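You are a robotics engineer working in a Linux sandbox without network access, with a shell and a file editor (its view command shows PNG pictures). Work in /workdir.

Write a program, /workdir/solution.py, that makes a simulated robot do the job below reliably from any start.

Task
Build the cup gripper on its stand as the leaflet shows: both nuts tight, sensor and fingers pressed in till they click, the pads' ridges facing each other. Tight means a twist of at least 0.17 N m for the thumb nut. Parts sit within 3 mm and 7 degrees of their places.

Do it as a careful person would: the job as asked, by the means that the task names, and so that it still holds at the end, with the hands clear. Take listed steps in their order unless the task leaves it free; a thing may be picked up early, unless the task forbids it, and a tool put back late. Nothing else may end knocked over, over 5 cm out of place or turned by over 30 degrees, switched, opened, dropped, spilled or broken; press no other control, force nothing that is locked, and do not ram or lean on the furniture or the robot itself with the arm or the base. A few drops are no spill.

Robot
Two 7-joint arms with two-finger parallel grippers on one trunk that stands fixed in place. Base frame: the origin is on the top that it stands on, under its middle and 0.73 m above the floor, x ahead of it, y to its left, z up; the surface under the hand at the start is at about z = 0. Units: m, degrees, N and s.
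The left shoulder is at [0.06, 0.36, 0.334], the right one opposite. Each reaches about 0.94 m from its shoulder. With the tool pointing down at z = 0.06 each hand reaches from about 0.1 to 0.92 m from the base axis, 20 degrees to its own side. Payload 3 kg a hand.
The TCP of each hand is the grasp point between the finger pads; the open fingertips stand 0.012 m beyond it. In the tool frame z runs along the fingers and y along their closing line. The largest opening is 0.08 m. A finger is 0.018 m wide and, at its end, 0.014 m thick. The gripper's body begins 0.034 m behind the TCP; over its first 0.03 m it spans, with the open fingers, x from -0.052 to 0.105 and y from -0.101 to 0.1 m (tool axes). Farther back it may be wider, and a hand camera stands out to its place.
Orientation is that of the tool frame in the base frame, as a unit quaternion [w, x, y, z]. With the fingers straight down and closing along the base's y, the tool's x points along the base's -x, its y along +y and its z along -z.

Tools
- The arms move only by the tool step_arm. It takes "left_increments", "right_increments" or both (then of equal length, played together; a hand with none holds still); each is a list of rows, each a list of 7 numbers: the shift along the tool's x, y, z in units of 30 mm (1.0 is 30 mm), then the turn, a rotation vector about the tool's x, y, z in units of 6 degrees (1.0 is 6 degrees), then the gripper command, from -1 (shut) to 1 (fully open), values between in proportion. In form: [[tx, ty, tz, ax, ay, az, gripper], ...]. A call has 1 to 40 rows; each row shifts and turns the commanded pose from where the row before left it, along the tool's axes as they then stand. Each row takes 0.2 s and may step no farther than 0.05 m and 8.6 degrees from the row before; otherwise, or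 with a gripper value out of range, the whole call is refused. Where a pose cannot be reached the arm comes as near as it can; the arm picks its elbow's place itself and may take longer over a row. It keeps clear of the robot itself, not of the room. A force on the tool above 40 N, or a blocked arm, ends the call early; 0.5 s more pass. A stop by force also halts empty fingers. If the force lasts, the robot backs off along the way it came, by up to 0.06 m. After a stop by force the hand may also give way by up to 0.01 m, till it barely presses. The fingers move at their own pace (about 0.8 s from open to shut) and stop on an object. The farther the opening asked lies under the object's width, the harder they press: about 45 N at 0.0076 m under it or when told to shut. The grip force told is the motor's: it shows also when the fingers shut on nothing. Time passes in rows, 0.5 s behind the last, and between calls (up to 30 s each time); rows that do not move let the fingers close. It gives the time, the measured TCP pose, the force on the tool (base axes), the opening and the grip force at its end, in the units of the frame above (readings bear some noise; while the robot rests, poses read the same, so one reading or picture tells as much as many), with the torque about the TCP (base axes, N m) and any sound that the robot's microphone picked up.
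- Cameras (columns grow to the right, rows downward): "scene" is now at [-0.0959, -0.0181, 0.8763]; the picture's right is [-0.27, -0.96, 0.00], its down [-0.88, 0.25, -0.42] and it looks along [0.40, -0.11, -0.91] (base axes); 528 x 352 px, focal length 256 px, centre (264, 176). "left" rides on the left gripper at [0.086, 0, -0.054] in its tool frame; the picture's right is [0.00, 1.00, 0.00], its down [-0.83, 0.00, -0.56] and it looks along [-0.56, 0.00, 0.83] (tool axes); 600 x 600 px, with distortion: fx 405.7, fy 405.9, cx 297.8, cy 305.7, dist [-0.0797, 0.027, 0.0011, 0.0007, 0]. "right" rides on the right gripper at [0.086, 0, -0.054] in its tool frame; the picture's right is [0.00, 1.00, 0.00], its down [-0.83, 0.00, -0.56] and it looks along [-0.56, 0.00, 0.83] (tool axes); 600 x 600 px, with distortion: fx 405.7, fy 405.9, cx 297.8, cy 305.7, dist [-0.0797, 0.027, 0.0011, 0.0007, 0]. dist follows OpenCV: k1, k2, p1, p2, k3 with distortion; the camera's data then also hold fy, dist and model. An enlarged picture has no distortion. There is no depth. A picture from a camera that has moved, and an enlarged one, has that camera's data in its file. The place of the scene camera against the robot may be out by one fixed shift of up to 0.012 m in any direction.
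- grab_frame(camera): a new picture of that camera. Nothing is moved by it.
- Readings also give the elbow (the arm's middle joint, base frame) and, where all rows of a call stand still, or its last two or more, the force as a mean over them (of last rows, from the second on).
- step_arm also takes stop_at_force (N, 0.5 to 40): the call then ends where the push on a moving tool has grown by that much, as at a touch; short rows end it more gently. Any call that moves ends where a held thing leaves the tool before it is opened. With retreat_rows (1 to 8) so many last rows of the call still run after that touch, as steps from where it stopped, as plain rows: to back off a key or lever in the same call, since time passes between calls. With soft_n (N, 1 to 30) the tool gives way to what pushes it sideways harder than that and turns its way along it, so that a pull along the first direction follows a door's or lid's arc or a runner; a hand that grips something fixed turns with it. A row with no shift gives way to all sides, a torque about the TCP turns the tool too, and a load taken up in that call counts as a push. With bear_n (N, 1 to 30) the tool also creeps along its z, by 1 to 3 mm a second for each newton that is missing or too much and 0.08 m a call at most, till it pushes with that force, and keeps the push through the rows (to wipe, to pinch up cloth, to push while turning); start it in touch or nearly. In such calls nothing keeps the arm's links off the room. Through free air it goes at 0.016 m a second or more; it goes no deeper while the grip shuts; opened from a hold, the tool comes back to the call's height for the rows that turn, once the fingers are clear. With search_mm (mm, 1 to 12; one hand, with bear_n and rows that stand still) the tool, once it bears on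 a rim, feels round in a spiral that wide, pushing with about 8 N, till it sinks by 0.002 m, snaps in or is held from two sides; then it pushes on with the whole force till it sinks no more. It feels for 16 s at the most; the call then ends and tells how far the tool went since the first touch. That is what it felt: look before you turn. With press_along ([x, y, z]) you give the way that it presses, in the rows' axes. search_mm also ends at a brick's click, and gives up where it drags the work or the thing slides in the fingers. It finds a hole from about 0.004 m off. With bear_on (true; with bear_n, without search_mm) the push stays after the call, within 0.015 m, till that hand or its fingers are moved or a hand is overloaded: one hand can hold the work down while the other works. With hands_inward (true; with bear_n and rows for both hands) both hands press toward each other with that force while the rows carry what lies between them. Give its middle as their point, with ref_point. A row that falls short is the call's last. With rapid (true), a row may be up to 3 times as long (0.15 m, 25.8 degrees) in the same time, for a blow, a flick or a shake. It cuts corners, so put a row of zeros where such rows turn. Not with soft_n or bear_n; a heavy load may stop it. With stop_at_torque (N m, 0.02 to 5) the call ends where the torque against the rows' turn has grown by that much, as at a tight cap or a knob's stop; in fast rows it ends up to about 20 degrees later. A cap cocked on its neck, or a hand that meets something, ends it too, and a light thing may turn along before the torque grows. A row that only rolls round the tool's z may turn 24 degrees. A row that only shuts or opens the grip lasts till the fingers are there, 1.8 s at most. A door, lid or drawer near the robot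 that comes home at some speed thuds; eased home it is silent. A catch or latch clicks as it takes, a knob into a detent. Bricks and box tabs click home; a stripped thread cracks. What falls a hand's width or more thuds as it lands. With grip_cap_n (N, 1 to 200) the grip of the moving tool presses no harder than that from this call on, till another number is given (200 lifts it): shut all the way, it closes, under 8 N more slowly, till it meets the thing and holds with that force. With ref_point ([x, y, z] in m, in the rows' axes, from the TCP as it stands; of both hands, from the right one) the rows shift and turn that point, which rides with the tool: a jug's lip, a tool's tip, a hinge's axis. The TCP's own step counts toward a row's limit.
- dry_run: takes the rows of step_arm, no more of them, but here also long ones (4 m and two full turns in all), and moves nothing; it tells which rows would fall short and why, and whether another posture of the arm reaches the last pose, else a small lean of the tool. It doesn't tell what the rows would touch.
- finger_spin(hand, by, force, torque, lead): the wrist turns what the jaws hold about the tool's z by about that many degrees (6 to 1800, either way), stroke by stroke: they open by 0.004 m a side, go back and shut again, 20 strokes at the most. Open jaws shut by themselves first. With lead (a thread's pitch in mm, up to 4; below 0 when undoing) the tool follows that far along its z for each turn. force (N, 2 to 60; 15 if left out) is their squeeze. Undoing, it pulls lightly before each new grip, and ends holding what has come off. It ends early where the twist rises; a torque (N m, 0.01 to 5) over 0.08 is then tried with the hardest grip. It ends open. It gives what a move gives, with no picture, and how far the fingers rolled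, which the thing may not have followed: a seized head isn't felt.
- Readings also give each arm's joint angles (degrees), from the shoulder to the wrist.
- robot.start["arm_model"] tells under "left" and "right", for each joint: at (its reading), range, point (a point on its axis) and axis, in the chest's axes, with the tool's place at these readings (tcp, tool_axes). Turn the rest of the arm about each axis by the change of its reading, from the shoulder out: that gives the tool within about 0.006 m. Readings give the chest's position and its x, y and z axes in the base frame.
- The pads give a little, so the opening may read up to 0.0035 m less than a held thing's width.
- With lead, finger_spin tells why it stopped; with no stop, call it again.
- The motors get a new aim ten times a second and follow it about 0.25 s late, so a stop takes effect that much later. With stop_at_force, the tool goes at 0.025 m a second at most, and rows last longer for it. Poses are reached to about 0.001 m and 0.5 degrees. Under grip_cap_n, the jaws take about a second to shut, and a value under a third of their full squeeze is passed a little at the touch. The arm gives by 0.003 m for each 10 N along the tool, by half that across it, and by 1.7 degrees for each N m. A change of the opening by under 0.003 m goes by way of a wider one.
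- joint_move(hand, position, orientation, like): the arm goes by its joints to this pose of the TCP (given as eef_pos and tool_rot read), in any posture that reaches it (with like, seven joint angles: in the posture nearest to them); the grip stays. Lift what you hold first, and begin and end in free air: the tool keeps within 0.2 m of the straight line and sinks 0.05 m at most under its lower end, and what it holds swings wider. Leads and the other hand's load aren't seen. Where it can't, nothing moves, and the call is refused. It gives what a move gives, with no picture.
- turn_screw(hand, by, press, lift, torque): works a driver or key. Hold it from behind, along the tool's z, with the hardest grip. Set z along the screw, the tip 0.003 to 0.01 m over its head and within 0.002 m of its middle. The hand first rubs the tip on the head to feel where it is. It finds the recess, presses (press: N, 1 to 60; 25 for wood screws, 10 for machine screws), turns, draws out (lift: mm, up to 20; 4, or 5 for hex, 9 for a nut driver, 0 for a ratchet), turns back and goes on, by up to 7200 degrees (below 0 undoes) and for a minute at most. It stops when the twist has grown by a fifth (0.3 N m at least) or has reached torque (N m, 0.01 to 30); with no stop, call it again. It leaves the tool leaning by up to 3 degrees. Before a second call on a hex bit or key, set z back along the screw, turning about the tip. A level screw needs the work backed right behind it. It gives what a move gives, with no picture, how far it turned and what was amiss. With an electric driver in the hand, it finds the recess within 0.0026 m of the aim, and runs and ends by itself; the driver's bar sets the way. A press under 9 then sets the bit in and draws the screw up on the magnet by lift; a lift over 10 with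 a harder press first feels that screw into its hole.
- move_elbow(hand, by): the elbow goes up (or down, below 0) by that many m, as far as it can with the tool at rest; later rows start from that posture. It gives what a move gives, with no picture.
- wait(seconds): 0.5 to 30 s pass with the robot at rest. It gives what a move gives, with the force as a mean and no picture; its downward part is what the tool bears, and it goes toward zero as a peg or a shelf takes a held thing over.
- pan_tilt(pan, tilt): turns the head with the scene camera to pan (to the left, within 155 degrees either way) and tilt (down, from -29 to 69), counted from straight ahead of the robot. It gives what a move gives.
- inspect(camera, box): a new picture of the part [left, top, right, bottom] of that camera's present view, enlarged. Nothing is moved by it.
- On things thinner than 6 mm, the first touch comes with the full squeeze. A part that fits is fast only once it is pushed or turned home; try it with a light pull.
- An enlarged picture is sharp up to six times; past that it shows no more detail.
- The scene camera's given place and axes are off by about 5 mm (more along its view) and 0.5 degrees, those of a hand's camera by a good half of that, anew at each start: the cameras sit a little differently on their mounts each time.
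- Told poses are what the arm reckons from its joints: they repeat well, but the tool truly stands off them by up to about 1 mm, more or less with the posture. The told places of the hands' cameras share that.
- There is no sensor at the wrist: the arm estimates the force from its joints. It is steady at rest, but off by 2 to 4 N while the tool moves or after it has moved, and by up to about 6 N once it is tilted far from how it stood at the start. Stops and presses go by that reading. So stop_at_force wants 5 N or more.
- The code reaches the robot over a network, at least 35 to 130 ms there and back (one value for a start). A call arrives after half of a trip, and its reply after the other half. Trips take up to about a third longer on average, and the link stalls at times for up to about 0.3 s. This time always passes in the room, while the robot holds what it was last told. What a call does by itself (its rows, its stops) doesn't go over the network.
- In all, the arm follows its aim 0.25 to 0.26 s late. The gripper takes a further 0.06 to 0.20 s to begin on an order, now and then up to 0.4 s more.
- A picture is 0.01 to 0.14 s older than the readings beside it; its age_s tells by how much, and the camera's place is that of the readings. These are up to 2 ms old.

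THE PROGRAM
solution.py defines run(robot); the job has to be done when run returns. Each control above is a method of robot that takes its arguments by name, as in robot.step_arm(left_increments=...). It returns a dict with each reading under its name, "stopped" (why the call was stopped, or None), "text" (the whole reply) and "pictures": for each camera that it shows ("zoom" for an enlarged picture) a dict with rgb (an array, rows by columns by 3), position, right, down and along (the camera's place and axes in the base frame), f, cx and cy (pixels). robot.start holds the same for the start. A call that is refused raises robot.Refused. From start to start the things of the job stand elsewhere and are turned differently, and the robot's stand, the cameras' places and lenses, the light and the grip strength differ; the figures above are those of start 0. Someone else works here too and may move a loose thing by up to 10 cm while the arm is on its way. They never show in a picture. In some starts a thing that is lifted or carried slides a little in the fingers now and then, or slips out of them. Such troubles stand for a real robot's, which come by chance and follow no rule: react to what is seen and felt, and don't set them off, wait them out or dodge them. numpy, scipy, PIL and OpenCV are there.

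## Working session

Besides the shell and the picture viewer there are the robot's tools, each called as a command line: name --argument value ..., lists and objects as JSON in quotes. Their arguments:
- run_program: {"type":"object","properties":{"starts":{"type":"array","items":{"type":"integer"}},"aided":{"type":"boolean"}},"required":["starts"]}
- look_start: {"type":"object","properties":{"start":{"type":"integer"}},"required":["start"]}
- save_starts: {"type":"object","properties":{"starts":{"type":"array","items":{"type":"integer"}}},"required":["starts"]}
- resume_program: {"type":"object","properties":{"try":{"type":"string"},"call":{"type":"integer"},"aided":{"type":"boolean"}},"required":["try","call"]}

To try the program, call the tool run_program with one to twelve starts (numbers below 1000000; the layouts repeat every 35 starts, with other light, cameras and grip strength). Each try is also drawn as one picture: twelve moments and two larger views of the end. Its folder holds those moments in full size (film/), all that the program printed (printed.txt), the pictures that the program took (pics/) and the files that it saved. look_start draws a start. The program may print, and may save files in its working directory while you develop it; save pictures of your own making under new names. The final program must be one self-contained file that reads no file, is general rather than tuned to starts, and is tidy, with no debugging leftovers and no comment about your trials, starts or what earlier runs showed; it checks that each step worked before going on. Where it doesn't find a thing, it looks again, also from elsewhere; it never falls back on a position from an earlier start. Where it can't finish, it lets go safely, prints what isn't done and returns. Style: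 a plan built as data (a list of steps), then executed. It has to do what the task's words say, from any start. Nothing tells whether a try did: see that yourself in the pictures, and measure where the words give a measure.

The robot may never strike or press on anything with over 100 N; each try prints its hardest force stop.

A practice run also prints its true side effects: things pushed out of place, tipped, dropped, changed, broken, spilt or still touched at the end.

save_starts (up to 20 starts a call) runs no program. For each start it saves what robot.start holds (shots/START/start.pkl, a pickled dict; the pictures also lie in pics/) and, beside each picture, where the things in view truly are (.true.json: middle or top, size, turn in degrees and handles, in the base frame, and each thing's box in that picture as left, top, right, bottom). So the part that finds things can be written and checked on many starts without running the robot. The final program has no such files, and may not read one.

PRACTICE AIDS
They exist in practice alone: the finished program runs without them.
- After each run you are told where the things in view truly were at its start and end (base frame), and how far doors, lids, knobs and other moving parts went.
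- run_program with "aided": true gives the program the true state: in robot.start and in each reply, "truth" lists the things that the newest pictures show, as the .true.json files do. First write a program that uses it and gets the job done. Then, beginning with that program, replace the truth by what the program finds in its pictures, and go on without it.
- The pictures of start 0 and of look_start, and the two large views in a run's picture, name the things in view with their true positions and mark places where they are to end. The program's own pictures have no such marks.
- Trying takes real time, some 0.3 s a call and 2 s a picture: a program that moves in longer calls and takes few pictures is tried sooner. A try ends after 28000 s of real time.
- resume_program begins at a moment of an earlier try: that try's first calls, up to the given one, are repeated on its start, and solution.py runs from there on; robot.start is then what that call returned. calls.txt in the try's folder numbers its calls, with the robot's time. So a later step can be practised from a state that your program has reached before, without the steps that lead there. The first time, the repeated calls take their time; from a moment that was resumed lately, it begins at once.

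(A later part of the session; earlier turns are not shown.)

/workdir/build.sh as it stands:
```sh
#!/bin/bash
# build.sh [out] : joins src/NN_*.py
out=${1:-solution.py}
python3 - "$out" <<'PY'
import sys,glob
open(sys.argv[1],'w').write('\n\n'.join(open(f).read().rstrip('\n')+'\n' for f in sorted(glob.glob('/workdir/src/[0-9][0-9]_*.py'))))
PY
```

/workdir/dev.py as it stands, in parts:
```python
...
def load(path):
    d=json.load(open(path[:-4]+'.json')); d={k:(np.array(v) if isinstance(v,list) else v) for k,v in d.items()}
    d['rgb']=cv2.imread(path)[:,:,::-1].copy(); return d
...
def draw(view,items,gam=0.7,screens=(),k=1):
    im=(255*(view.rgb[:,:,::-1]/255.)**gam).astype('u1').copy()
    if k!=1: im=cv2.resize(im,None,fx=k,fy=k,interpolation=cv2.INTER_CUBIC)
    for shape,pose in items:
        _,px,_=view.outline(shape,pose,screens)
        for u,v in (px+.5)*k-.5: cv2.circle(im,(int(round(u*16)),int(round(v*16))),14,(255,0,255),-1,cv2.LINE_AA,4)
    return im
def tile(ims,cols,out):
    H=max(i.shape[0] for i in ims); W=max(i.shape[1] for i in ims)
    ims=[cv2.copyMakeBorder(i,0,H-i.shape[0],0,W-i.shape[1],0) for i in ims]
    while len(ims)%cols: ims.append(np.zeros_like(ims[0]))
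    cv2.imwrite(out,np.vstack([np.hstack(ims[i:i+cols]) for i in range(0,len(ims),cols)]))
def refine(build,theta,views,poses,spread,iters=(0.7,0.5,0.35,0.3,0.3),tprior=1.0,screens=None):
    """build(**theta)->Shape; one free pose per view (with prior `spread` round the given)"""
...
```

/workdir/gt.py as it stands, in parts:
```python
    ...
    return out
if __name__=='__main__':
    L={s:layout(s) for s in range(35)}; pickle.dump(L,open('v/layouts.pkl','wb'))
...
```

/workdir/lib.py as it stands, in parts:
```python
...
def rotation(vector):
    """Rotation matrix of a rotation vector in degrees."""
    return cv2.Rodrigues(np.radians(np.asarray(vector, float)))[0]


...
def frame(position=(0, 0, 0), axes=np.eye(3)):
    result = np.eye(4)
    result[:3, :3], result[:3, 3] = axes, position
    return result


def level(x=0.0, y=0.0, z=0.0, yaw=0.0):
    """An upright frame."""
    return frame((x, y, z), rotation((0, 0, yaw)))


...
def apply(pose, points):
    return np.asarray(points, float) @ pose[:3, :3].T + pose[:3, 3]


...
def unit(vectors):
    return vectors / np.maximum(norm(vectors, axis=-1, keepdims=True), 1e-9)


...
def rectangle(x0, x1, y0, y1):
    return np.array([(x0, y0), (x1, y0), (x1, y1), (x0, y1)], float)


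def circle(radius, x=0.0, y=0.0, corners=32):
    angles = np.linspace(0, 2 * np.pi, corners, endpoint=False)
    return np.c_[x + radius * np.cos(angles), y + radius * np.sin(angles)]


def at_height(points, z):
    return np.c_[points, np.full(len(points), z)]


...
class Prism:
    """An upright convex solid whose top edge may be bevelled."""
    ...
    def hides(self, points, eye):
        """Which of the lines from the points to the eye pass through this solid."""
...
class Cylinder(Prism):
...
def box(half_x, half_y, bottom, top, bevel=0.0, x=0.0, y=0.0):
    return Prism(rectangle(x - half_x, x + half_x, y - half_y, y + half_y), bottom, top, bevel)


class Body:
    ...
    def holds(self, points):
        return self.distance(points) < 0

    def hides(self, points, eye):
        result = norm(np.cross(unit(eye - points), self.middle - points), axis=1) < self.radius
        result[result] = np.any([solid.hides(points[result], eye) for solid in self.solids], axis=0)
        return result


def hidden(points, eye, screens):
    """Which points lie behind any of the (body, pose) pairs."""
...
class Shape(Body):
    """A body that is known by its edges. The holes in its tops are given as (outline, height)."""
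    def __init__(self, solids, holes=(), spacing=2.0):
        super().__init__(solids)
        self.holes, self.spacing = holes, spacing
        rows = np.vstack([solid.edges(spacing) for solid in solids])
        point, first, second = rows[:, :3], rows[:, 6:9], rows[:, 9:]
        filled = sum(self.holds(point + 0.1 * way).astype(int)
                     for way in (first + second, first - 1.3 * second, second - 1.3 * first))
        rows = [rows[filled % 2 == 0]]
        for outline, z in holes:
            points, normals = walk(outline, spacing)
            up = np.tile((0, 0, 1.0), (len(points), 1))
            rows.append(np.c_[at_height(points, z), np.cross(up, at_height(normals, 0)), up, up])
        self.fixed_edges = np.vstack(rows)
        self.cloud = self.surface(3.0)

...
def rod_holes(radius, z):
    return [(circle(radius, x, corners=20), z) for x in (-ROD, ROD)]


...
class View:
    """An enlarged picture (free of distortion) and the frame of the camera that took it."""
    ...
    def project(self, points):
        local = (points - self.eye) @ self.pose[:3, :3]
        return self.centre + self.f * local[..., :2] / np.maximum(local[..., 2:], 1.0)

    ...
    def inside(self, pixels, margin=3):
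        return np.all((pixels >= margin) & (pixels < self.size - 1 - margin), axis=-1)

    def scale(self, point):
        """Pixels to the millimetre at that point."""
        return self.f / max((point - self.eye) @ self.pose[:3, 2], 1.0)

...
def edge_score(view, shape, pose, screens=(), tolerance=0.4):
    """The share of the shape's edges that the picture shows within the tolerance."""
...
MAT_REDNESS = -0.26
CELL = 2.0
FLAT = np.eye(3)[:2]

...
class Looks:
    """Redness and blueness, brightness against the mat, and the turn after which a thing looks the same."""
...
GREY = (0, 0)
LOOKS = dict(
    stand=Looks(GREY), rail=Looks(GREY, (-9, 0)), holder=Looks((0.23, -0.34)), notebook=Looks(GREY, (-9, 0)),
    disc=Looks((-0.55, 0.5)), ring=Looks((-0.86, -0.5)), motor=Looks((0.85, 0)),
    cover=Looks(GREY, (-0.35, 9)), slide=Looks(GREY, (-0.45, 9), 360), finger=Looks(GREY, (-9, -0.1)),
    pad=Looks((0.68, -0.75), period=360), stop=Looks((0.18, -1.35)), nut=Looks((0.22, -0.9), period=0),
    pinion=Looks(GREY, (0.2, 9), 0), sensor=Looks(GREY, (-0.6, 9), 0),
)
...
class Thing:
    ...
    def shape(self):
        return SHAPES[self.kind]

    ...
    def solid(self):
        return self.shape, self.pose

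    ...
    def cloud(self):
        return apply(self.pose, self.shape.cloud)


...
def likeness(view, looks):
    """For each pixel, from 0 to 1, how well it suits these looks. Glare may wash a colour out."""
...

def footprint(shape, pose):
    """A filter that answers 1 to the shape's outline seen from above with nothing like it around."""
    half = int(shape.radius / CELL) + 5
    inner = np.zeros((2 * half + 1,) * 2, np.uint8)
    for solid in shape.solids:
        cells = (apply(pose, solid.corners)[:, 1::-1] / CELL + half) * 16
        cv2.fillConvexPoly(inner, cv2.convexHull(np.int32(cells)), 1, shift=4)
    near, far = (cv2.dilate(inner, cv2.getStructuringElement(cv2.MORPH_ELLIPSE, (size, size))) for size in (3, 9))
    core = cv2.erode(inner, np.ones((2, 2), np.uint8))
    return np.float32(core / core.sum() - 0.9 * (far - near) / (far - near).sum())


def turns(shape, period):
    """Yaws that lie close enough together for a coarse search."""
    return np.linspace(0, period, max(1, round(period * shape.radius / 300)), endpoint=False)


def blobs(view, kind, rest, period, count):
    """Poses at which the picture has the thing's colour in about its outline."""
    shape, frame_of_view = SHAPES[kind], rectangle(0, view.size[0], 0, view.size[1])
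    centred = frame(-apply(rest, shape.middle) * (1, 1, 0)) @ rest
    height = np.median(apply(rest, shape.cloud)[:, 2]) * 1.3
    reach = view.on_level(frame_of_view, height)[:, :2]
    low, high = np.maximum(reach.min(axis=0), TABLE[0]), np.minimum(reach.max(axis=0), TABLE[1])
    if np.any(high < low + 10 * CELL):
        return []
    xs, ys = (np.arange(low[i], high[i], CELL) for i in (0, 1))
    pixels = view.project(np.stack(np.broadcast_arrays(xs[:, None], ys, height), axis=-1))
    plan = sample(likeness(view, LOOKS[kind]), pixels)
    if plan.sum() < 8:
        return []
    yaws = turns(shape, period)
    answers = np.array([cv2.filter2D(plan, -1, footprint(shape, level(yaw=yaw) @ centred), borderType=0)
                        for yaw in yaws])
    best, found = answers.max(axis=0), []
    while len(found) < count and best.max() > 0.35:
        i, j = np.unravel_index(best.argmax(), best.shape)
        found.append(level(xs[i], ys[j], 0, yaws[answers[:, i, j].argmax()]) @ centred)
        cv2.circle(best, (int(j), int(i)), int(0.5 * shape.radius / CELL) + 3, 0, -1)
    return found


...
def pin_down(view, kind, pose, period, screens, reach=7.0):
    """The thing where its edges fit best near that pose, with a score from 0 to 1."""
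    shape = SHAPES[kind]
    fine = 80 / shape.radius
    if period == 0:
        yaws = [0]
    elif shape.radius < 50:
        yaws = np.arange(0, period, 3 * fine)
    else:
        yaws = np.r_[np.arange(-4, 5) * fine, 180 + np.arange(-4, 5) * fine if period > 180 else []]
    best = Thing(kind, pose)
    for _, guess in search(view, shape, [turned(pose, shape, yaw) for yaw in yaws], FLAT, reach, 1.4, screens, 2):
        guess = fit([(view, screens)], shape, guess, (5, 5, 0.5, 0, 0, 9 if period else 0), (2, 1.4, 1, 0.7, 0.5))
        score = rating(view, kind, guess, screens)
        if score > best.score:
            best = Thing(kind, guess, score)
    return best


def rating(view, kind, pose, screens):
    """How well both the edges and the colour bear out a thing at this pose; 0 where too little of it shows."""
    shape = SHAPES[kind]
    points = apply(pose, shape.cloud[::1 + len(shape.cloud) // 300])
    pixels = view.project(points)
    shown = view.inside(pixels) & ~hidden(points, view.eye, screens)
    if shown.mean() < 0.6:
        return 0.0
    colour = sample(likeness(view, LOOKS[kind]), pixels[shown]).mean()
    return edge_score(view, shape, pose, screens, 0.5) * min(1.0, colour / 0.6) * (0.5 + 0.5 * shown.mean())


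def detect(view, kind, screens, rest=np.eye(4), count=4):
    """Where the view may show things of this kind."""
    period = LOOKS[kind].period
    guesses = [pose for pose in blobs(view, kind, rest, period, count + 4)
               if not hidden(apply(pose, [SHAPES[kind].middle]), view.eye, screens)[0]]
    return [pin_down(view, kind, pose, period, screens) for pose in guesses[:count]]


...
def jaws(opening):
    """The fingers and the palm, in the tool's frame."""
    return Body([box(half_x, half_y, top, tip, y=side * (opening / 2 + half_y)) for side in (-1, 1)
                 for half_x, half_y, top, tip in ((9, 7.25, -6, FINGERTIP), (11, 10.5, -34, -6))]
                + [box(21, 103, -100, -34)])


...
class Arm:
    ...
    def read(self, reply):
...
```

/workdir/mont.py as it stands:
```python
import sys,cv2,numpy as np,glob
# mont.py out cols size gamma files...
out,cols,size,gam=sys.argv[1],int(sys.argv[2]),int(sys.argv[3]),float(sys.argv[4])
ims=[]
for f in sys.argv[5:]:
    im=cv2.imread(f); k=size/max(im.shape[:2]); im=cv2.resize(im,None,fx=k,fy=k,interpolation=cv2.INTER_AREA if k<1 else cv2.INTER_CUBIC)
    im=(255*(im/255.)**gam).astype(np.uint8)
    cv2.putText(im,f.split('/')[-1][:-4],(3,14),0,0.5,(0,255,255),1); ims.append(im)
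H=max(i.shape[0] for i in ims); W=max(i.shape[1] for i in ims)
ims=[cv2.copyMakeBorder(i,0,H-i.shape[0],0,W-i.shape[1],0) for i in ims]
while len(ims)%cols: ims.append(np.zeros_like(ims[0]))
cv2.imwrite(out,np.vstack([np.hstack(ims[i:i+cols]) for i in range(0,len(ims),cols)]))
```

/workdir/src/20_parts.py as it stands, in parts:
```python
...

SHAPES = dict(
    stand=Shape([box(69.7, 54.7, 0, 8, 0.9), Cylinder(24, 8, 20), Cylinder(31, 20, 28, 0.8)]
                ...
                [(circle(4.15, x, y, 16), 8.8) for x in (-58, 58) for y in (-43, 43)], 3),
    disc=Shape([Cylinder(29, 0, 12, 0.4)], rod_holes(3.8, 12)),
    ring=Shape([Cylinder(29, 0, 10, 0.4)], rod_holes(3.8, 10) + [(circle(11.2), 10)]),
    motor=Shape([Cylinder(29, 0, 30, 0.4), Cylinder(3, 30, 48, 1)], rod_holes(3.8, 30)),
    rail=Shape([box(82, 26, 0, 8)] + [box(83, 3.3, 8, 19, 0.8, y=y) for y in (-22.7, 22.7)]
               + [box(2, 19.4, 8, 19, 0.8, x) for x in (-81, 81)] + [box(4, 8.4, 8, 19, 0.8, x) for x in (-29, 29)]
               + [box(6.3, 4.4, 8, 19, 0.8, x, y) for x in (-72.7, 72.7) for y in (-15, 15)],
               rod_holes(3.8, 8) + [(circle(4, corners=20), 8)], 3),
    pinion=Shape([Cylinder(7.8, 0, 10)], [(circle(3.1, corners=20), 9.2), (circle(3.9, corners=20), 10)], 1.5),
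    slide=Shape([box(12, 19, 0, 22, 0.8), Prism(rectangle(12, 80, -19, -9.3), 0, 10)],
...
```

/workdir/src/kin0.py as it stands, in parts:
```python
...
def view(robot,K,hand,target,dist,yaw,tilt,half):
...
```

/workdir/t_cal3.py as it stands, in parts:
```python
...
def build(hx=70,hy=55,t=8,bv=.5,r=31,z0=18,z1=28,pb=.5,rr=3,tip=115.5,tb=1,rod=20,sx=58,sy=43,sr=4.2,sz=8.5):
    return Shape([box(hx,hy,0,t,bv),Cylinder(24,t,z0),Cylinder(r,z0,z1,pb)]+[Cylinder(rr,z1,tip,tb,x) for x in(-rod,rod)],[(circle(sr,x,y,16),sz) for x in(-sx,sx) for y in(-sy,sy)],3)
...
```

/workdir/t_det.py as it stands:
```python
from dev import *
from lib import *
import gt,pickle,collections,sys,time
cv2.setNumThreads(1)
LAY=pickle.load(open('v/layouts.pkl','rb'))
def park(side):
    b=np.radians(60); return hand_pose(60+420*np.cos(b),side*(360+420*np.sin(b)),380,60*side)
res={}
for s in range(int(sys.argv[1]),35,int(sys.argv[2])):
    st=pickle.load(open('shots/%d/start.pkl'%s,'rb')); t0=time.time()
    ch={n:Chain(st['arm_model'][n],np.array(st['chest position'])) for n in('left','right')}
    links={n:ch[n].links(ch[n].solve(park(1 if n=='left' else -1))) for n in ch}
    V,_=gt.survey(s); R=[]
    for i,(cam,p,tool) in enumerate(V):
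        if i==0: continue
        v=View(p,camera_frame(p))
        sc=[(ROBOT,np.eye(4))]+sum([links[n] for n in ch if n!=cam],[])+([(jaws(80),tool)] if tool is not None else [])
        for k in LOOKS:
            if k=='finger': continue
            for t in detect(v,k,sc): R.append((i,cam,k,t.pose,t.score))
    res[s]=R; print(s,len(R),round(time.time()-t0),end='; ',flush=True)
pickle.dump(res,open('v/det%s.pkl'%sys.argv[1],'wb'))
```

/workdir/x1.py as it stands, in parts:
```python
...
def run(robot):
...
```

```bash
cd /workdir && export OMP_NUM_THREADS=1; python3 - <<'E'
p='/workdir/src/35_detect.py'; s=open(p).read()
s=s.replace("CELL = 2.0\n","")
s=s.replace("def footprint(shape, pose):","def footprint(shape, pose, cell):")
s=s.replace("for size in (3, 9))","for size in (3, 9 if cell < 3 else 7))")
s=s.replace('''    centred = frame(''','''    cell = np.clip(shape.radius / 12, 2, 5)
    centred = frame(''')
s=s.replace("footprint(shape, level(yaw=yaw) @ centred)","footprint(shape, level(yaw=yaw) @ centred, cell)")
s=s.replace("CELL","cell").replace("shape.radius / 300","shape.radius / 450")
s=s.replace("if plan.sum() < 8:","if plan.sum() < 10:")
open(p,'w').write(s)
p='/workdir/src/10_geometry.py'; s=open(p).read()
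s=s.replace('''        result = norm(np.cross(unit(eye - points), self.middle - points), axis=1) < self.radius
        result[result] = np.any([solid.hides(points[result], eye) for solid in self.solids], axis=0)
''','''        aside = self.middle - eye
        result = aside @ aside - np.maximum(unit(points - eye) @ aside, 0) ** 2 < self.radius ** 2
        if result.any():
            result[result] = np.any([solid.hides(points[result], eye) for solid in self.solids], axis=0)
''')
open(p,'w').write(s)
E
./build.sh lib.py; (timeout 570 python3 t_det.py 0 2 & timeout 570 python3 t_det.py 1 2; wait) | tail -c 200; python3 t_det2.py
```

```text
; 16 207 18; 19 164 16; 18 207 18; 21 168 17; 20 181 17; 23 185 17; 22 214 19; 25 172 17; 24 210 18; 27 184 17; 26 189 18; 29 200 18; 28 181 17; 31 182 17; 30 186 18; 33 199 19; 32 190 20; 34 197 18; 0 [ 361. -149.] 90; 1 [364. 103.] 90; 2 [362. -54.] 90; 3 [360. 101.] -90; 4 [363.  51.] 90; 5 [358. 151.] -90; 6 [365.  46.] 90; 7 [359. -49.] 90; 8 [362.  46.] -90; 9 [362.  49.] -90; 10 [359. -51.] -90; 11 [358. -51.] -90; 12 [ 358. -152.] 90; 13 [361. -51.] 90; 14 [358.  50.] 90; 15 [356. 151.] -90; 16 [308. -51.] -90; 17 [ 362. -153.] 90; 18 [314.  53.] -90; 19 [363.  50.] 90; 20 [362. -50.] 90; 21 [360.  46.] 90; 22 [360.  52.] -88; 23 [357. 152.] -90; 24 [360. 150.] 90; 25 [358. -48.] -90; 26 [311.  -6.] 90; 27 [360. 150.] 90; 28 [362. 149.] 90; 29 [362. -50.] -90; 30 [360.  51.] 90; 31 [357. 150.] -90; 32 [359. -51.] -90; 33 [358. 149.] -90; 34 [358.  46.] 90; 
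disc [0.   0.44 0.74] false [(np.float64(0.07), 34, 10, 240, 200), (np.float64(0.07), 28, 13, 172, 227), (0.0, 31, 12, 128, 209), (0.0, 23, 16, 387, 17)]
ring [0.  0.  0.6] false [(0.0, 12, 12, 397, -25), (0.0, 9, 12, 446, 24), (0.0, 5, 12, 203, 267)]
motor [0.   0.   0.72] false [(np.float64(0.21), 0, 10, 278, 158), (np.float64(0.14), 27, 17, 220, 143), (np.float64(0.1), 26, 17, 207, 208), (0.0, 33, 10, 235, 362), (0.0, 32, 17, 137, 167), (0.0, 27, 10, 233, 183), (0.0, 24, 10, 457, 446)]
rail [0.   0.45 0.58] false [(np.float64(0.43), 19, 10, 405, 279), (np.float64(0.43), 19, 10, 391, 387), (np.float64(0.42), 1, 13, 295, 341), (np.float64(0.4), 1, 13, 276, 237), (np.float64(0.39), 19, 13, 395, 382), (np.float64(0.39), 13, 13, 309, 179), (np.float64(0.39), 0, 12, 351, 90)]
cover [0.   0.11 0.65] false [(np.float64(0.54), 32, 16, 329, -87), (np.float64(0.52), 29, 16, 333, -83), (np.float64(0.52), 11, 16, 330, -87), (np.float64(0.51), 30, 13, 252, 140), (np.float64(0.5), 25, 16, 329, -84), (np.float64(0.5), 9, 13, 332, 86), (np.float64(0.5), 7, 16, 329, -85)]
slide [0.   0.47 0.64] false [(np.float64(0.59), 12, 16, 321, -95), (np.float64(0.56), 0, 16, 325, -92), (np.float64(0.55), 17, 16, 326, -97), (np.float64(0.54), 13, 17, 325, 0), (np.float64(0.54), 11, 17, 322, 0), (np.float64(0.53), 9, 13, 325, 107), (np.float64(0.53), 9, 12, 325, 107)]
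stop [0.   0.6  0.72] false [(np.float64(0.5), 5, 10, 422, 109), (np.float64(0.49), 17, 15, 419, -128), (np.float64(0.46), 30, 16, 409, -239), (np.float64(0.45), 10, 12, 220, -40), (np.float64(0.44), 17, 16, 330, -247), (np.float64(0.44), 14, 12, 213, -200), (np.float64(0.43), 14, 12, 340, -33)]
pad [0.   0.37 0.76] false [(np.float64(0.61), 32, 14, 384, -407), (np.float64(0.6), 32, 15, 384, -407), (np.float64(0.51), 17, 15, 450, -341), (np.float64(0.51), 17, 14, 410, -430), (np.float64(0.51), 12, 14, 416, -397), (np.float64(0.5), 18, 16, 406, -153), (np.float64(0.49), 29, 16, 434, -212)]
nut [0.   0.31 0.53] false [(np.float64(0.43), 28, 11, 398, 553), (np.float64(0.43), 1, 16, 468, -67), (np.float64(0.42), 2, 10, 332, 289), (np.float64(0.41), 23, 11, 418, 588), (np.float64(0.41), 16, 17, 196, -30), (np.float64(0.39), 25, 11, 255, 365), (np.float64(0.39), 2, 13, 335, 289)]
holder [0.   0.25 0.54] false [(np.float64(0.66), 29, 16, 422, -282), (np.float64(0.66), 25, 15, 440, -285), (np.float64(0.63), 9, 16, 481, -207), (np.float64(0.6), 29, 15, 422, -286), (np.float64(0.56), 25, 16, 438, -284), (np.float64(0.54), 33, 15, 411, -131), (np.float64(0.52), 22, 15, 377, -157)]
pinion [0.   0.31 0.37] false [(np.float64(0.42), 24, 10, 578, 232), (np.float64(0.39), 21, 13, 627, 218), (np.float64(0.39), 14, 16, 280, -131), (np.float64(0.37), 18, 13, 598, 251), (np.float64(0.37), 1, 13, 588, 278), (np.float64(0.36), 32, 16, 615, -192), (np.float64(0.36), 29, 16, 384, -60)]
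notebook [0. 0. 0.] false [(np.float64(0.35), 33, 14, 326, -570), (np.float64(0.34), 30, 17, 316, 73), (np.float64(0.34), 28, 14, 473, -572), (np.float64(0.34), 28, 14, 325, -572), (np.float64(0.34), 23, 13, 333, 115), (np.float64(0.32), 27, 14, 485, -571), (np.float64(0.32), 24, 14, 325, -572)]
sensor [0.   0.   0.83] false [(np.float64(0.86), 22, 16, 213, -290), (np.float64(0.8), 33, 12, 224, 90), (np.float64(0.5), 18, 14, 552, -604), (np.float64(0.46), 19, 11, 398, 376), (np.float64(0.44), 31, 13, 267, 119), (np.float64(0.44), 29, 14, 367, -431), (np.float64(0.44), 23, 13, 309, 94)]
stand [0.3  0.47 0.77] false [(np.float64(0.28), 26, 17, 311, 46), (np.float64(0.27), 33, 14, 535, -566), (np.float64(0.27), 5, 14, 534, -567), (np.float64(0.26), 28, 14, 531, -563), (np.float64(0.26), 24, 14, 541, -566), (np.float64(0.26), 5, 14, 470, -567), (np.float64(0.25), 33, 14, 457, -566)]
miss [(0, 'nut', 488, -27, 0), (0, 'pinion', 383, 296, np.float64(0.37)), (0, 'notebook', 660, 320, 0), (0, 'sensor', 239, -469, 0), (1, 'ring', 411, 461, np.float64(0.42)), (1, 'cover', 456, 37, np.float64(0.29)), (1, 'pinion', 524, 410, np.float64(0.4)), (1, 'nut', 642, -170, 0), (2, 'pinion', 268, 77, np.float64(0.35)), (2, 'nut', 251, -250, np.float64(0.4)), (2, 'nut', 448, -56, np.float64(0.38)), (2, 'notebook', 660, 420, 0), (3, 'holder', 493, -98, 0), (3, 'notebook', 660, 570, 0), (3, 'pinion', 450, 479, np.float64(0.36)), (4, 'pinion', 281, 160, np.float64(0.39)), (4, 'holder', 436, -209, np.float64(0.35)), (5, 'pinion', 441, 181, np.float64(0.39)), (6, 'pad', 175, -275, 0.0), (6, 'slide', 507, 77, np.float64(0.41)), (6, 'nut', 115, -233, 0), (6, 'pinion', 341, 151, np.float64(0.38)), (7, 'pinion', 358, 124, np.float64(0.38)), (7, 'notebook', 660, 420, 0), (8, 'motor', 218, 373, 0), (8, 'rail',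 318, 516, np.float64(0.41)), (8, 'nut', 480, -3, 0), (8, 'pinion', 231, 46, np.float64(0.4)), (8, 'notebook', 660, 520, 0), (9, 'nut', 434, -31, np.float64(0.45)), (9, 'sensor', 428, -238, np.float64(0.23)), (9, 'pinion', 114, 170, np.float64(0.33)), (10, 'stop', 169, 274, 0), (10, 'pinion', 230, 165, np.float64(0.39)), (10, 'notebook', 660, 420, 0), (11, 'cover', 535, 31, 0), (11, 'pinion', 546, 261, np.float64(0.37)), (11, 'pad', 202, -350, 0), (11, 'holder', 485, -381, np.float64(0.38)), (11, 'nut', 266, -256, np.float64(0.44)), (11, 'notebook', 660, 420, 0), (12, 'disc', 573, 55, 0.0), (12, 'ring', 417, -38, np.float64(0.37)), (12, 'pinion', 479, 80, np.float64(0.4)), (12, 'nut', 288, -200, np.float64(0.4)), (12, 'notebook', 660, 320, 0), (13, 'ring', 495, -3, 0), (13, 'pinion', 278, 18, np.float64(0.42)), (13, 'notebook', 660, 420, 0), (14, 'motor', 135, 230, 0.0), (14, 'pinion', 471, 40, np.float64(0.31)), (14, 'pad', 99, -200, 0.0), (15, 'disc', 130, 219, 0.0), (15, 'cover', 583, 463, np.float64(0.38)), (15, 'nut', 457, -276, np.float64(0.34)), (15, 'holder', 476, -36, 0), (15, 'pinion', 378, 254, np.float64(0.34)), (16, 'motor', 221, 307, 0.0), (16, 'pinion', 378, 351, np.float64(0.38)), (16, 'sensor', 344, -186, 0), (16, 'notebook', 610, 420, 0), (17, 'rail', 390, 327, np.float64(0.41)), (17, 'cover', 512, -53, 0.0), (17, 'slide', 142, -224, np.float64(0.43)), (17, 'sensor', 524, -59, np.float64(0.34)), (17, 'pinion', 150, 153, np.float64(0.39)), (17, 'notebook', 660, 320, 0), (18, 'pinion', 501, 52, 0), (18, 'notebook', 610, 520, 0), (19, 'holder', 445, -242, np.float64(0.44)), (19, 'ring', 170, 439, 0), (19, 'pinion', 292, 319, np.float64(0.37)), (19, 'sensor', 332, -26, 0.0), (19, 'notebook', 660, 520, 0), (20, 'slide', 99, -204, 0), (20, 'slide', 486, -51,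 0), (20, 'nut', 543, -28, 0), (20, 'sensor', 536, -419, np.float64(0.42)), (20, 'holder', 494, -374, np.float64(0.44)), (20, 'pad', 221, -443, 0.0), (20, 'pinion', 481, 304, np.float64(0.35)), (20, 'notebook', 660, 420, 0), (21, 'ring', 599, 349, 0.0), (21, 'stop', 58, 191, 0), (21, 'nut', 280, -14, np.float64(0.39)), (21, 'pinion', 434, 275, np.float64(0.37)), (21, 'notebook', 660, 520, 0), (22, 'pinion', 478, 256, np.float64(0.34)), (23, 'pinion', 279, 547, np.float64(0.2)), (24, 'pinion', 391, 395, np.float64(0.44)), (24, 'ring', 215, 507, 0.0), (25, 'slide', 535, 51, np.float64(0.41)), (25, 'nut', 60, -186, 0), (25, 'pinion', 365, 90, np.float64(0.4)), (26, 'ring', 453, 268, np.float64(0.42)), (26, 'motor', 200, 236, np.float64(0.4)), (26, 'cover', 45, 97, np.float64(0.38)), (26, 'pad', 199, -350, 0), (26, 'notebook', 610, 470, 0), (26, 'pinion', 252, 418, np.float64(0.3)), (26, 'stop', 105, 236, 0), (27, 'pinion', 386, 453, np.float64(0.37)), (27, 'nut', 336, -259, np.float64(0.42)), (28, 'disc', 160, 207, np.float64(0.38)), (28, 'ring', 380, 250, np.float64(0.4)), (28, 'motor', 350, 476, np.float64(0.44)), (28, 'cover', 494, 325, np.float64(0.39)), (28, 'nut', 459, -7, 0), (28, 'pinion', 410, 372, np.float64(0.41)), (28, 'sensor', 349, 74, 0), (29, 'ring', 145, 244, 0.0), (29, 'cover', 471, 3, 0), (29, 'pad', 164, -244, 0.0), (29, 'pinion', 486, 318, np.float64(0.31)), (30, 'cover', 620, 355, 0), (30, 'nut', 476, 51, np.float64(0.35)), (30, 'sensor', 535, 20, 0), (30, 'pinion', 397, 376, np.float64(0.42)), (31, 'disc', 117, 227, 0), (31, 'pinion', 449, 124, np.float64(0.33)), (31, 'holder', 506, -43, 0), (31, 'sensor', 303, -164, 0), (32, 'ring', 207, 370, 0), (32, 'pad', 628, -396, 0), (32, 'pinion', 451, 155, np.float64(0.34)), (32, 'notebook', 660, 420, 0), (33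, 'motor', 217, 366, 0), (33, 'pinion', 519, 484, np.float64(0.33)), (34, 'ring', 298, 444, np.float64(0.45)), (34, 'motor', 227, 345, 0.0), (34, 'rail', 454, 44, 0), (34, 'pinion', 310, 240, np.float64(0.38)), (34, 'notebook', 660, 520, 0)]
yaw [(1, 'ring', 5, np.float64(0.42)), (5, 'motor', -5, np.float64(0.71)), (6, 'pad', 134, 0.0), (10, 'pad', -170, np.float64(0.46)), (14, 'motor', 33, 0.0), (14, 'pad', 102, 0.0), (15, 'disc', -60, 0.0), (16, 'motor', 72, 0.0), (17, 'cover', 90, 0.0), (20, 'pad', -11, 0.0), (21, 'ring', -86, 0.0), (24, 'ring', 54, 0.0), (29, 'ring', 29, 0.0), (29, 'pad', 8, 0.0), (31, 'ring', -7, np.float64(0.56)), (33, 'ring', -8, np.float64(0.49)), (34, 'motor', 54, 0.0)]
```

```bash
cd /workdir && python3 mont.py v/a.png 3 520 0.7 runs/014_start0/film/$(ls runs/014_start0/film | sed -n 6p) runs/006_start0/pics/023_zoom.png runs/006_start0/pics/027_zoom.png runs/006_start0/pics/012_zoom.png runs/006_start0/pics/045_zoom.png runs/006_start20/pics/012_zoom.png; ls runs/014_start0/film
```

```text
00_0s.png
01_24s.png
02_37s.png
03_54s.png
04_71s.png
05_89s.png
06_103s.png
07_125s.png
08_149s.png
09_174s.png
10_195s.png
11_229s.png
```

View /workdir/v/a.png

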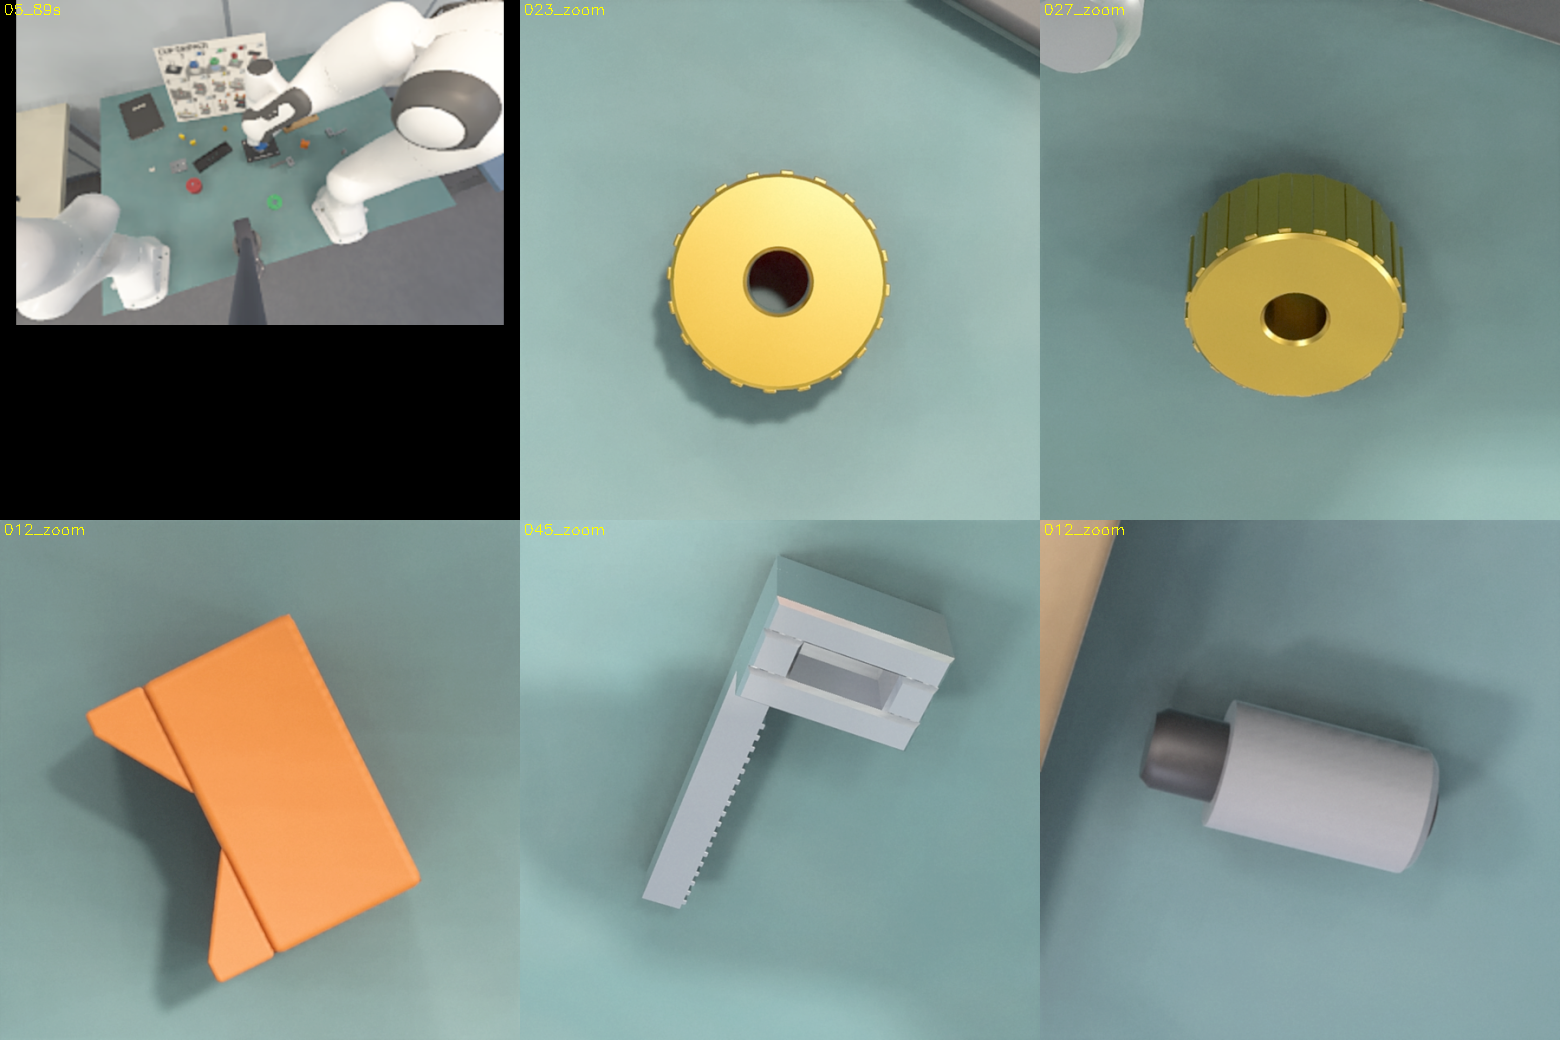

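```bash
cd /workdir && export OMP_NUM_THREADS=1; cat > t_dim.py <<'E'
from dev import *
from lib import *
import pickle,sys
def views(run,prefix,tags='123'):
    V=pickle.load(open('runs/%s/views.pkl'%run,'rb')); vs=[];ps=[];sc=[]
    for tag,p,pose,tool,items,w in V:
        if tag[:-1]==prefix and tag[-1] in tags: vs.append(View(p,pose)); ps.append(items[0]); sc.append([(jaws(w),tool)])
    return vs,ps,sc
def go(run,k,build,tags='1235',spread=(1,1,.15,.1,.1,2),show=False,**fixed):
    import inspect as I
    th={n:p.default for n,p in I.signature(build).parameters.items()}
    vs,ps,sc=[sum(x,[]) for x in zip(*[views(r,k,tags) for r in run.split()])]
    print(k,len(vs),end=' '); th,ps=refine(build,th,vs,ps,np.array(spread),screens=sc)
    S=build(**th); print('   ',np.round([edge_score(v,S,p,s) for v,p,s in zip(vs,ps,sc)],2))
    return [draw(v,[(S,p)],.6,s) for v,p,s in zip(vs,ps,sc)]
def rail(hx=83,hy=26,h=19,fl=8,iy=19.4,ix=79,bv=.8,b0=25,b1=33,by=8.4,bh=19,c0=66.4,cy=10.6,hr=3.8,sr=4):
    return Shape([box(hx-.01,hy-.01,0,fl)]+[Prism(rectangle(-hx,hx,*sorted((s*iy,s*hy))),fl,h,bv) for s in(-1,1)]+[Prism(rectangle(*sorted((s*ix,s*hx)),-iy,iy),fl,h,bv) for s in(-1,1)]
      +[Prism(rectangle(*sorted((s*b0,s*b1)),-by,by),fl,bh,.01) for s in(-1,1)]+[Prism(rectangle(*sorted((s*c0,s*ix)),*sorted((t*cy,t*iy))),fl,h,bv) for s in(-1,1) for t in(-1,1)],rod_holes(hr,fl)+[(circle(sr,corners=20),fl)],3)
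if __name__=='__main__':
    R='014_start0'
    go(R,'disc',lambda r=29,h=12,b=.4,hr=3.8:Shape([Cylinder(r,0,h,b)],rod_holes(hr,h)))
    go(R,'ring',lambda r=29,h=10,b=.4,hr=3.8,ir=11.2:Shape([Cylinder(r,0,h,b)],rod_holes(hr,h)+[(circle(ir),h)]))
    go(R,'motor',lambda r=29,h=30,b=.4,hr=3.8,sr=3,sh=48,sb=1:Shape([Cylinder(r,0,h,b),Cylinder(sr,h,sh,sb)],rod_holes(hr,h)))
    a=go(R,'rail',rail,'126')
    b=go(R,'pinion',lambda r=7.3,h=10,hr=3.1,hz=9.2,cr=3.9:Shape([Cylinder(r,0,h)],[(circle(hr,corners=20),hz),(circle(cr,corners=20),h)],1.5),'126')
    tile(a+b,3,'v/a.png')
E
python3 t_dim.py
```

```text
disc 4 r=29.10(0.05) h=11.41(0.08) b=0.02(0.04) hr=3.54(0.06)
    [0.97 0.98 0.98 0.98]
ring 4 r=29.09(0.06) h=9.62(0.10) b=0.11(0.07) hr=3.57(0.06) ir=11.07(0.07)
    [0.98 0.97 0.96 0.97]
motor 4 r=29.10(0.05) h=29.58(0.09) b=0.04(0.04) hr=3.47(0.06) sr=3.02(0.06) sh=47.94(0.71) sb=1.06(0.71)
    [0.98 0.97 0.97 0.96]
rail 3 hx=82.88(0.23) hy=25.77(0.10) h=19.19(0.72) fl=8.85(0.29) iy=19.03(0.11) ix=78.84(0.24) bv=0.61(0.72) b0=24.59(0.20) b1=33.13(0.20) by=8.19(0.10) bh=18.61(0.27) c0=66.33(0.24) cy=10.61(0.15) hr=3.46(0.15) sr=3.48(0.15)
    [0.73 0.66 0.59]
pinion 3 r=7.83(0.09) h=10.03(0.28) hr=3.10(1.00) hz=9.20(1.00) cr=3.85(0.16)
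    [0.55 0.75 0.54]
```

View /workdir/v/a.png

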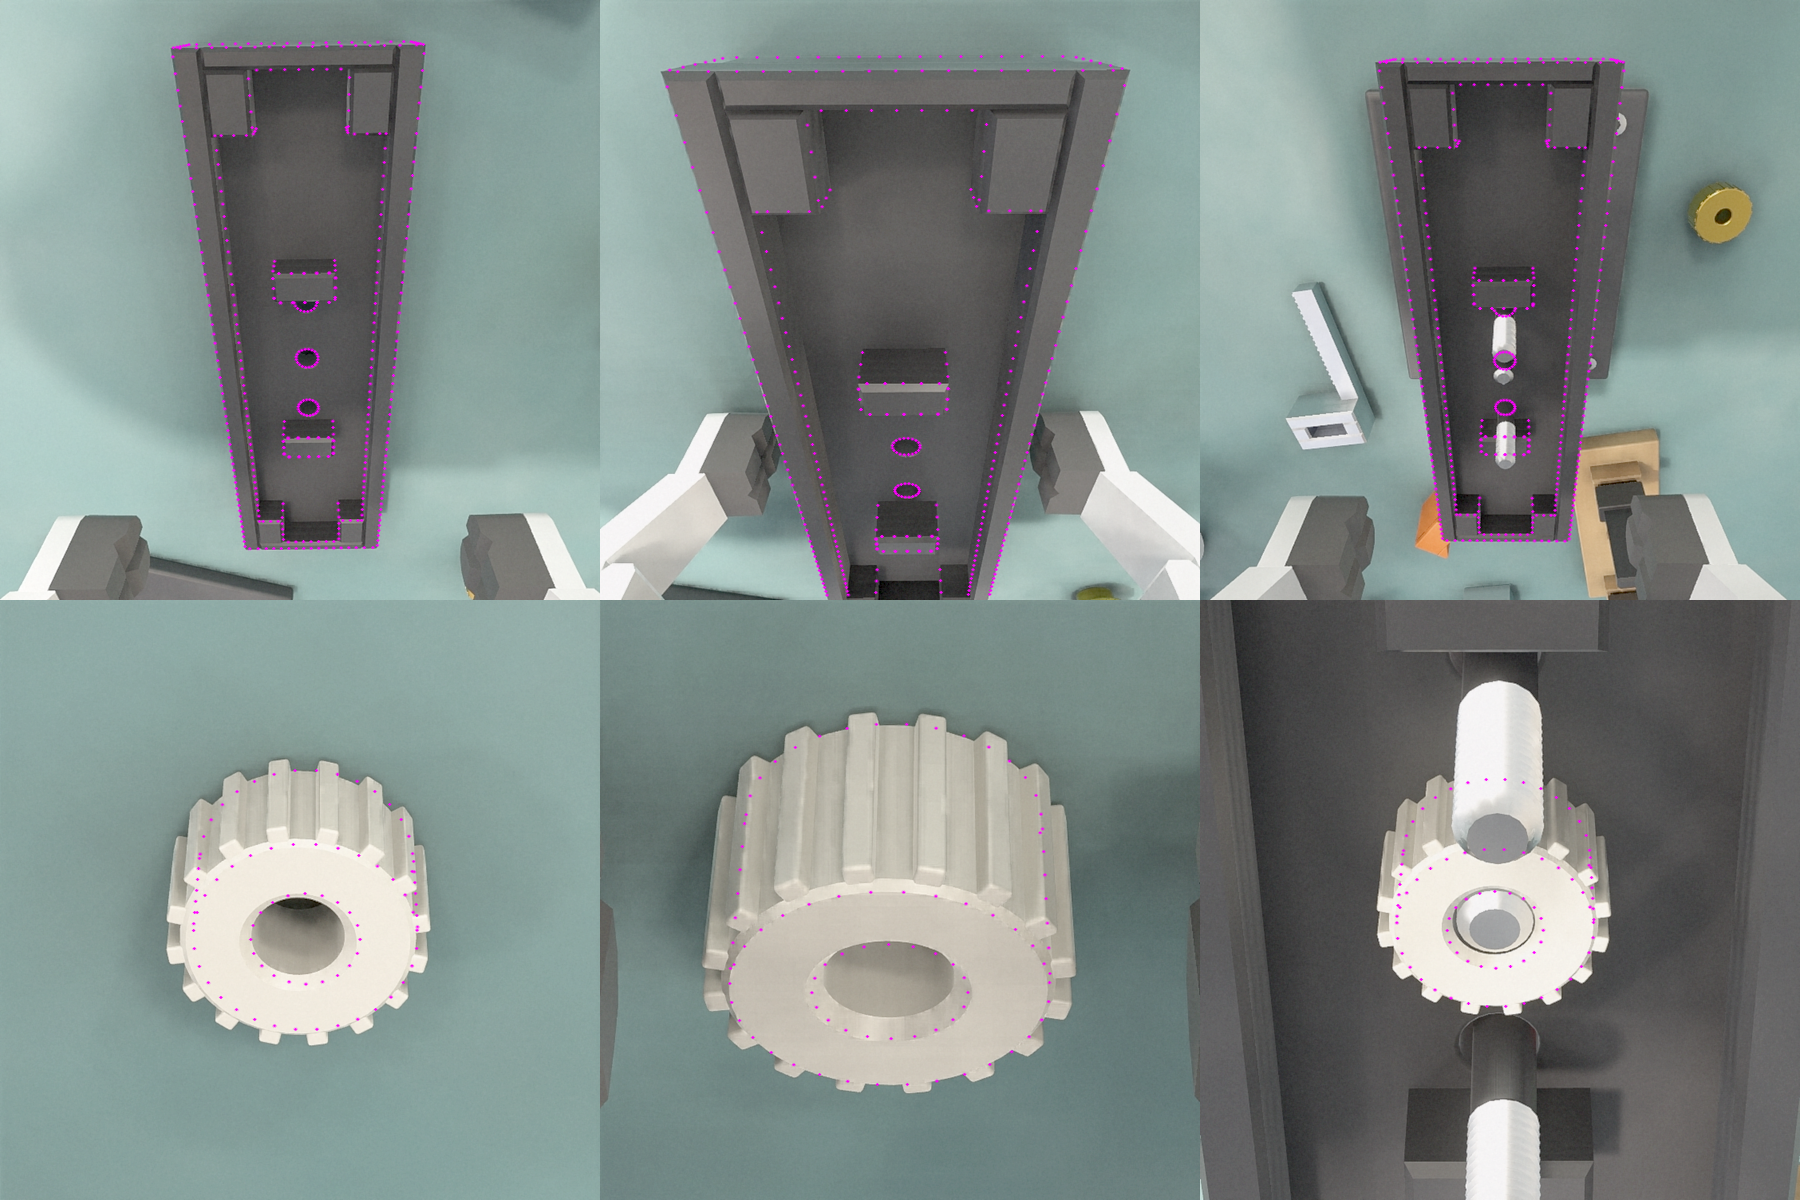

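```bash
cd /workdir && export OMP_NUM_THREADS=1; python3 - <<'E'
p='/workdir/src/10_geometry.py'; s=open(p).read()
s=s.replace('''            rows.append(np.c_[at_height(points, z), np.cross(up, at_height(normals, 0)), up, up])
''','''            way_out = up * (1 + 4 * self.holds(at_height(points, z + 0.2)))[:, None]
            rows.append(np.c_[at_height(points, z), np.cross(up, at_height(normals, 0)), way_out, up])
''')
open(p,'w').write(s)
p='/workdir/src/20_parts.py'; s=open(p).read()
s=s.replace("disc=Shape([Cylinder(29, 0, 12, 0.4)], rod_holes(3.8, 12))","disc=Shape([Cylinder(29, 0.3, 11.7)], rod_holes(3.55, 11.7))")
s=s.replace("ring=Shape([Cylinder(29, 0, 10, 0.4)], rod_holes(3.8, 10) + [(circle(11.2), 10)])","ring=Shape([Cylinder(29, 0.3, 9.8)], rod_holes(3.55, 9.8) + [(circle(11.05), 9.8)])")
s=s.replace("motor=Shape([Cylinder(29, 0, 30, 0.4), Cylinder(3, 30, 48, 1)], rod_holes(3.8, 30))","motor=Shape([Cylinder(29, 0.3, 29.8), Cylinder(3, 29.8, 48, 1)], rod_holes(3.5, 29.8))")
s=s.replace("rod_holes(3.8, 8) + [(circle(4, corners=20), 8)], 3)","rod_holes(3.5, 8) + [(circle(3.5, corners=20), 8)], 3)")
s=s.replace("box(4, 8.4, 8, 19, 0.8, x) for x in (-29, 29)","box(4.2, 8.25, 8, 18.6, x=x) for x in (-28.9, 28.9)")
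s=s.replace("pinion=Shape([Cylinder(7.8, 0, 10)], [(circle(3.1, corners=20), 9.2), (circle(3.9, corners=20), 10)], 1.5)",
"pinion=Shape([Cylinder(7.9, 0, 10, 0.3)] + teeth(16, rectangle(7.5, 8.9, -0.6, 0.6), 0.4, 9.5),\n                 [(circle(3.3, corners=20), 9.2), (circle(4.1, corners=20), 10)], 1.5)")
s=s.replace('''SHAPES = dict(''','''def teeth(count, outline, bottom, top):
    return [Prism(outline @ rotation((0, 0, 360 * i / count))[:2, :2], bottom, top) for i in range(count)]


SHAPES = dict(''')
s=s[:s.index('ROBOT =')]+'''ROBOT = Shape([Prism(circle(60, -18, 0, 12), 0, 120), box(45, 26, 120, 350, x=-15)] + [
    solid for y in (-360, 360) for solid in (
        box(85, 98, 0, 60, x=-15, y=y), Prism(circle(76, 60, y, 12), 0, 190), Prism(circle(125, 60, y, 12), 190, 420))],
    spacing=50)
'''
open(p,'w').write(s)
p='/workdir/src/35_detect.py'; s=open(p).read()
s=s.replace("pinion=Looks(GREY, (0.2, 9), 0)","pinion=Looks(GREY, (0.2, 9), 22.5)")
a=s.index('def rating'); b=s.index('def detect')
s=s[:a]+'''def silhouette(view, shape, pose):
    mask = np.zeros(view.rgb.shape[:2], np.uint8)
    for solid in shape.solids:
        pixels = np.clip(view.project(apply(pose, solid.corners)), -5000, 5000)
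        cv2.fillConvexPoly(mask, cv2.convexHull(np.int32(16 * pixels)), 1, shift=4)
    return mask


def features(view, kind, pose, screens):
    shape = SHAPES[kind]
    points = apply(pose, shape.cloud[::1 + len(shape.cloud) // 300])
    shown = np.mean(view.inside(view.project(points)) & ~hidden(points, view.eye, screens))
    if shown < 0.5:
        return 0, 0, 0, shown
    away = cv2.distanceTransform(1 - silhouette(view, shape, pose), cv2.DIST_L2, 3) / view.scale(points.mean(axis=0))
    like = likeness(view, LOOKS[kind])
    return edge_score(view, shape, pose, screens, 0.5), like[away == 0].mean(), like[(away > 2) & (away < 7)].mean(), shown


def rating(view, kind, pose, screens):
    """How well both the edges and the colour bear out a thing at this pose; 0 where too little of it shows."""
    edges, within, around, shown = features(view, kind, pose, screens)
    return edges * min(1.0, within / 0.6) * (1 - around) * (0.5 + 0.5 * shown)


'''+s[b:]
s=s.replace("yaws = np.arange(0, period, 3 * fine)","yaws = np.linspace(0, period, max(4, round(period / fine / 3)), endpoint=False)")
open(p,'w').write(s)
s=open('/workdir/t_det.py').read()
s=s.replace("R.append((i,cam,k,t.pose,t.score))","R.append((i,cam,k,t.pose,t.score,features(v,k,t.pose,sc)))").replace("print(s,len(R),round(time.time()-t0),end='; ',flush=True)","pass")
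open('/workdir/t_det.py','w').write(s)
E
./build.sh lib.py; cat > t_dim2.py <<'E'
from t_dim import *
vs,ps,sc=views('014_start0','pinion','126')
S=SHAPES['pinion']
import t_dim
ps=[pin_down(v,'pinion',p,22.5,s,2).pose for v,p,s in zip(vs,ps,sc)]
b=lambda r=7.9,b=.3,t1=8.9,w=.6,z0=.4,z1=9.5,hr=3.3,hz=9.2,cr=4.1:Shape([Cylinder(r,0,10,b)]+teeth(16,rectangle(7.5,t1,-w,w),z0,z1),[(circle(hr,corners=20),hz),(circle(cr,corners=20),10)],1.5)
import inspect as I
th,ps=refine(b,{n:p.default for n,p in I.signature(b).parameters.items()},vs,ps,np.array((1,1,.5,.1,.1,9)),screens=sc)
S=b(**th);print([edge_score(v,S,p,s) for v,p,s in zip(vs,ps,sc)])
tile([draw(v,[(S,p)],.9,s) for v,p,s in zip(vs,ps,sc)],3,'v/a.png')
E
python3 t_dim2.py; (timeout 540 python3 t_det.py 0 2 & timeout 540 python3 t_det.py 1 2; wait) | tail -c 200
```

```text
r=8.23(0.09) b=0.46(0.20) t1=9.18(0.05) w=0.70(0.05) z0=0.29(0.27) z1=9.50(0.19) hr=3.24(0.09) hz=9.15(0.21) cr=4.03(0.13)
[0.8927833982577769, 0.8641386268128043, 0.6138923193663025]
```

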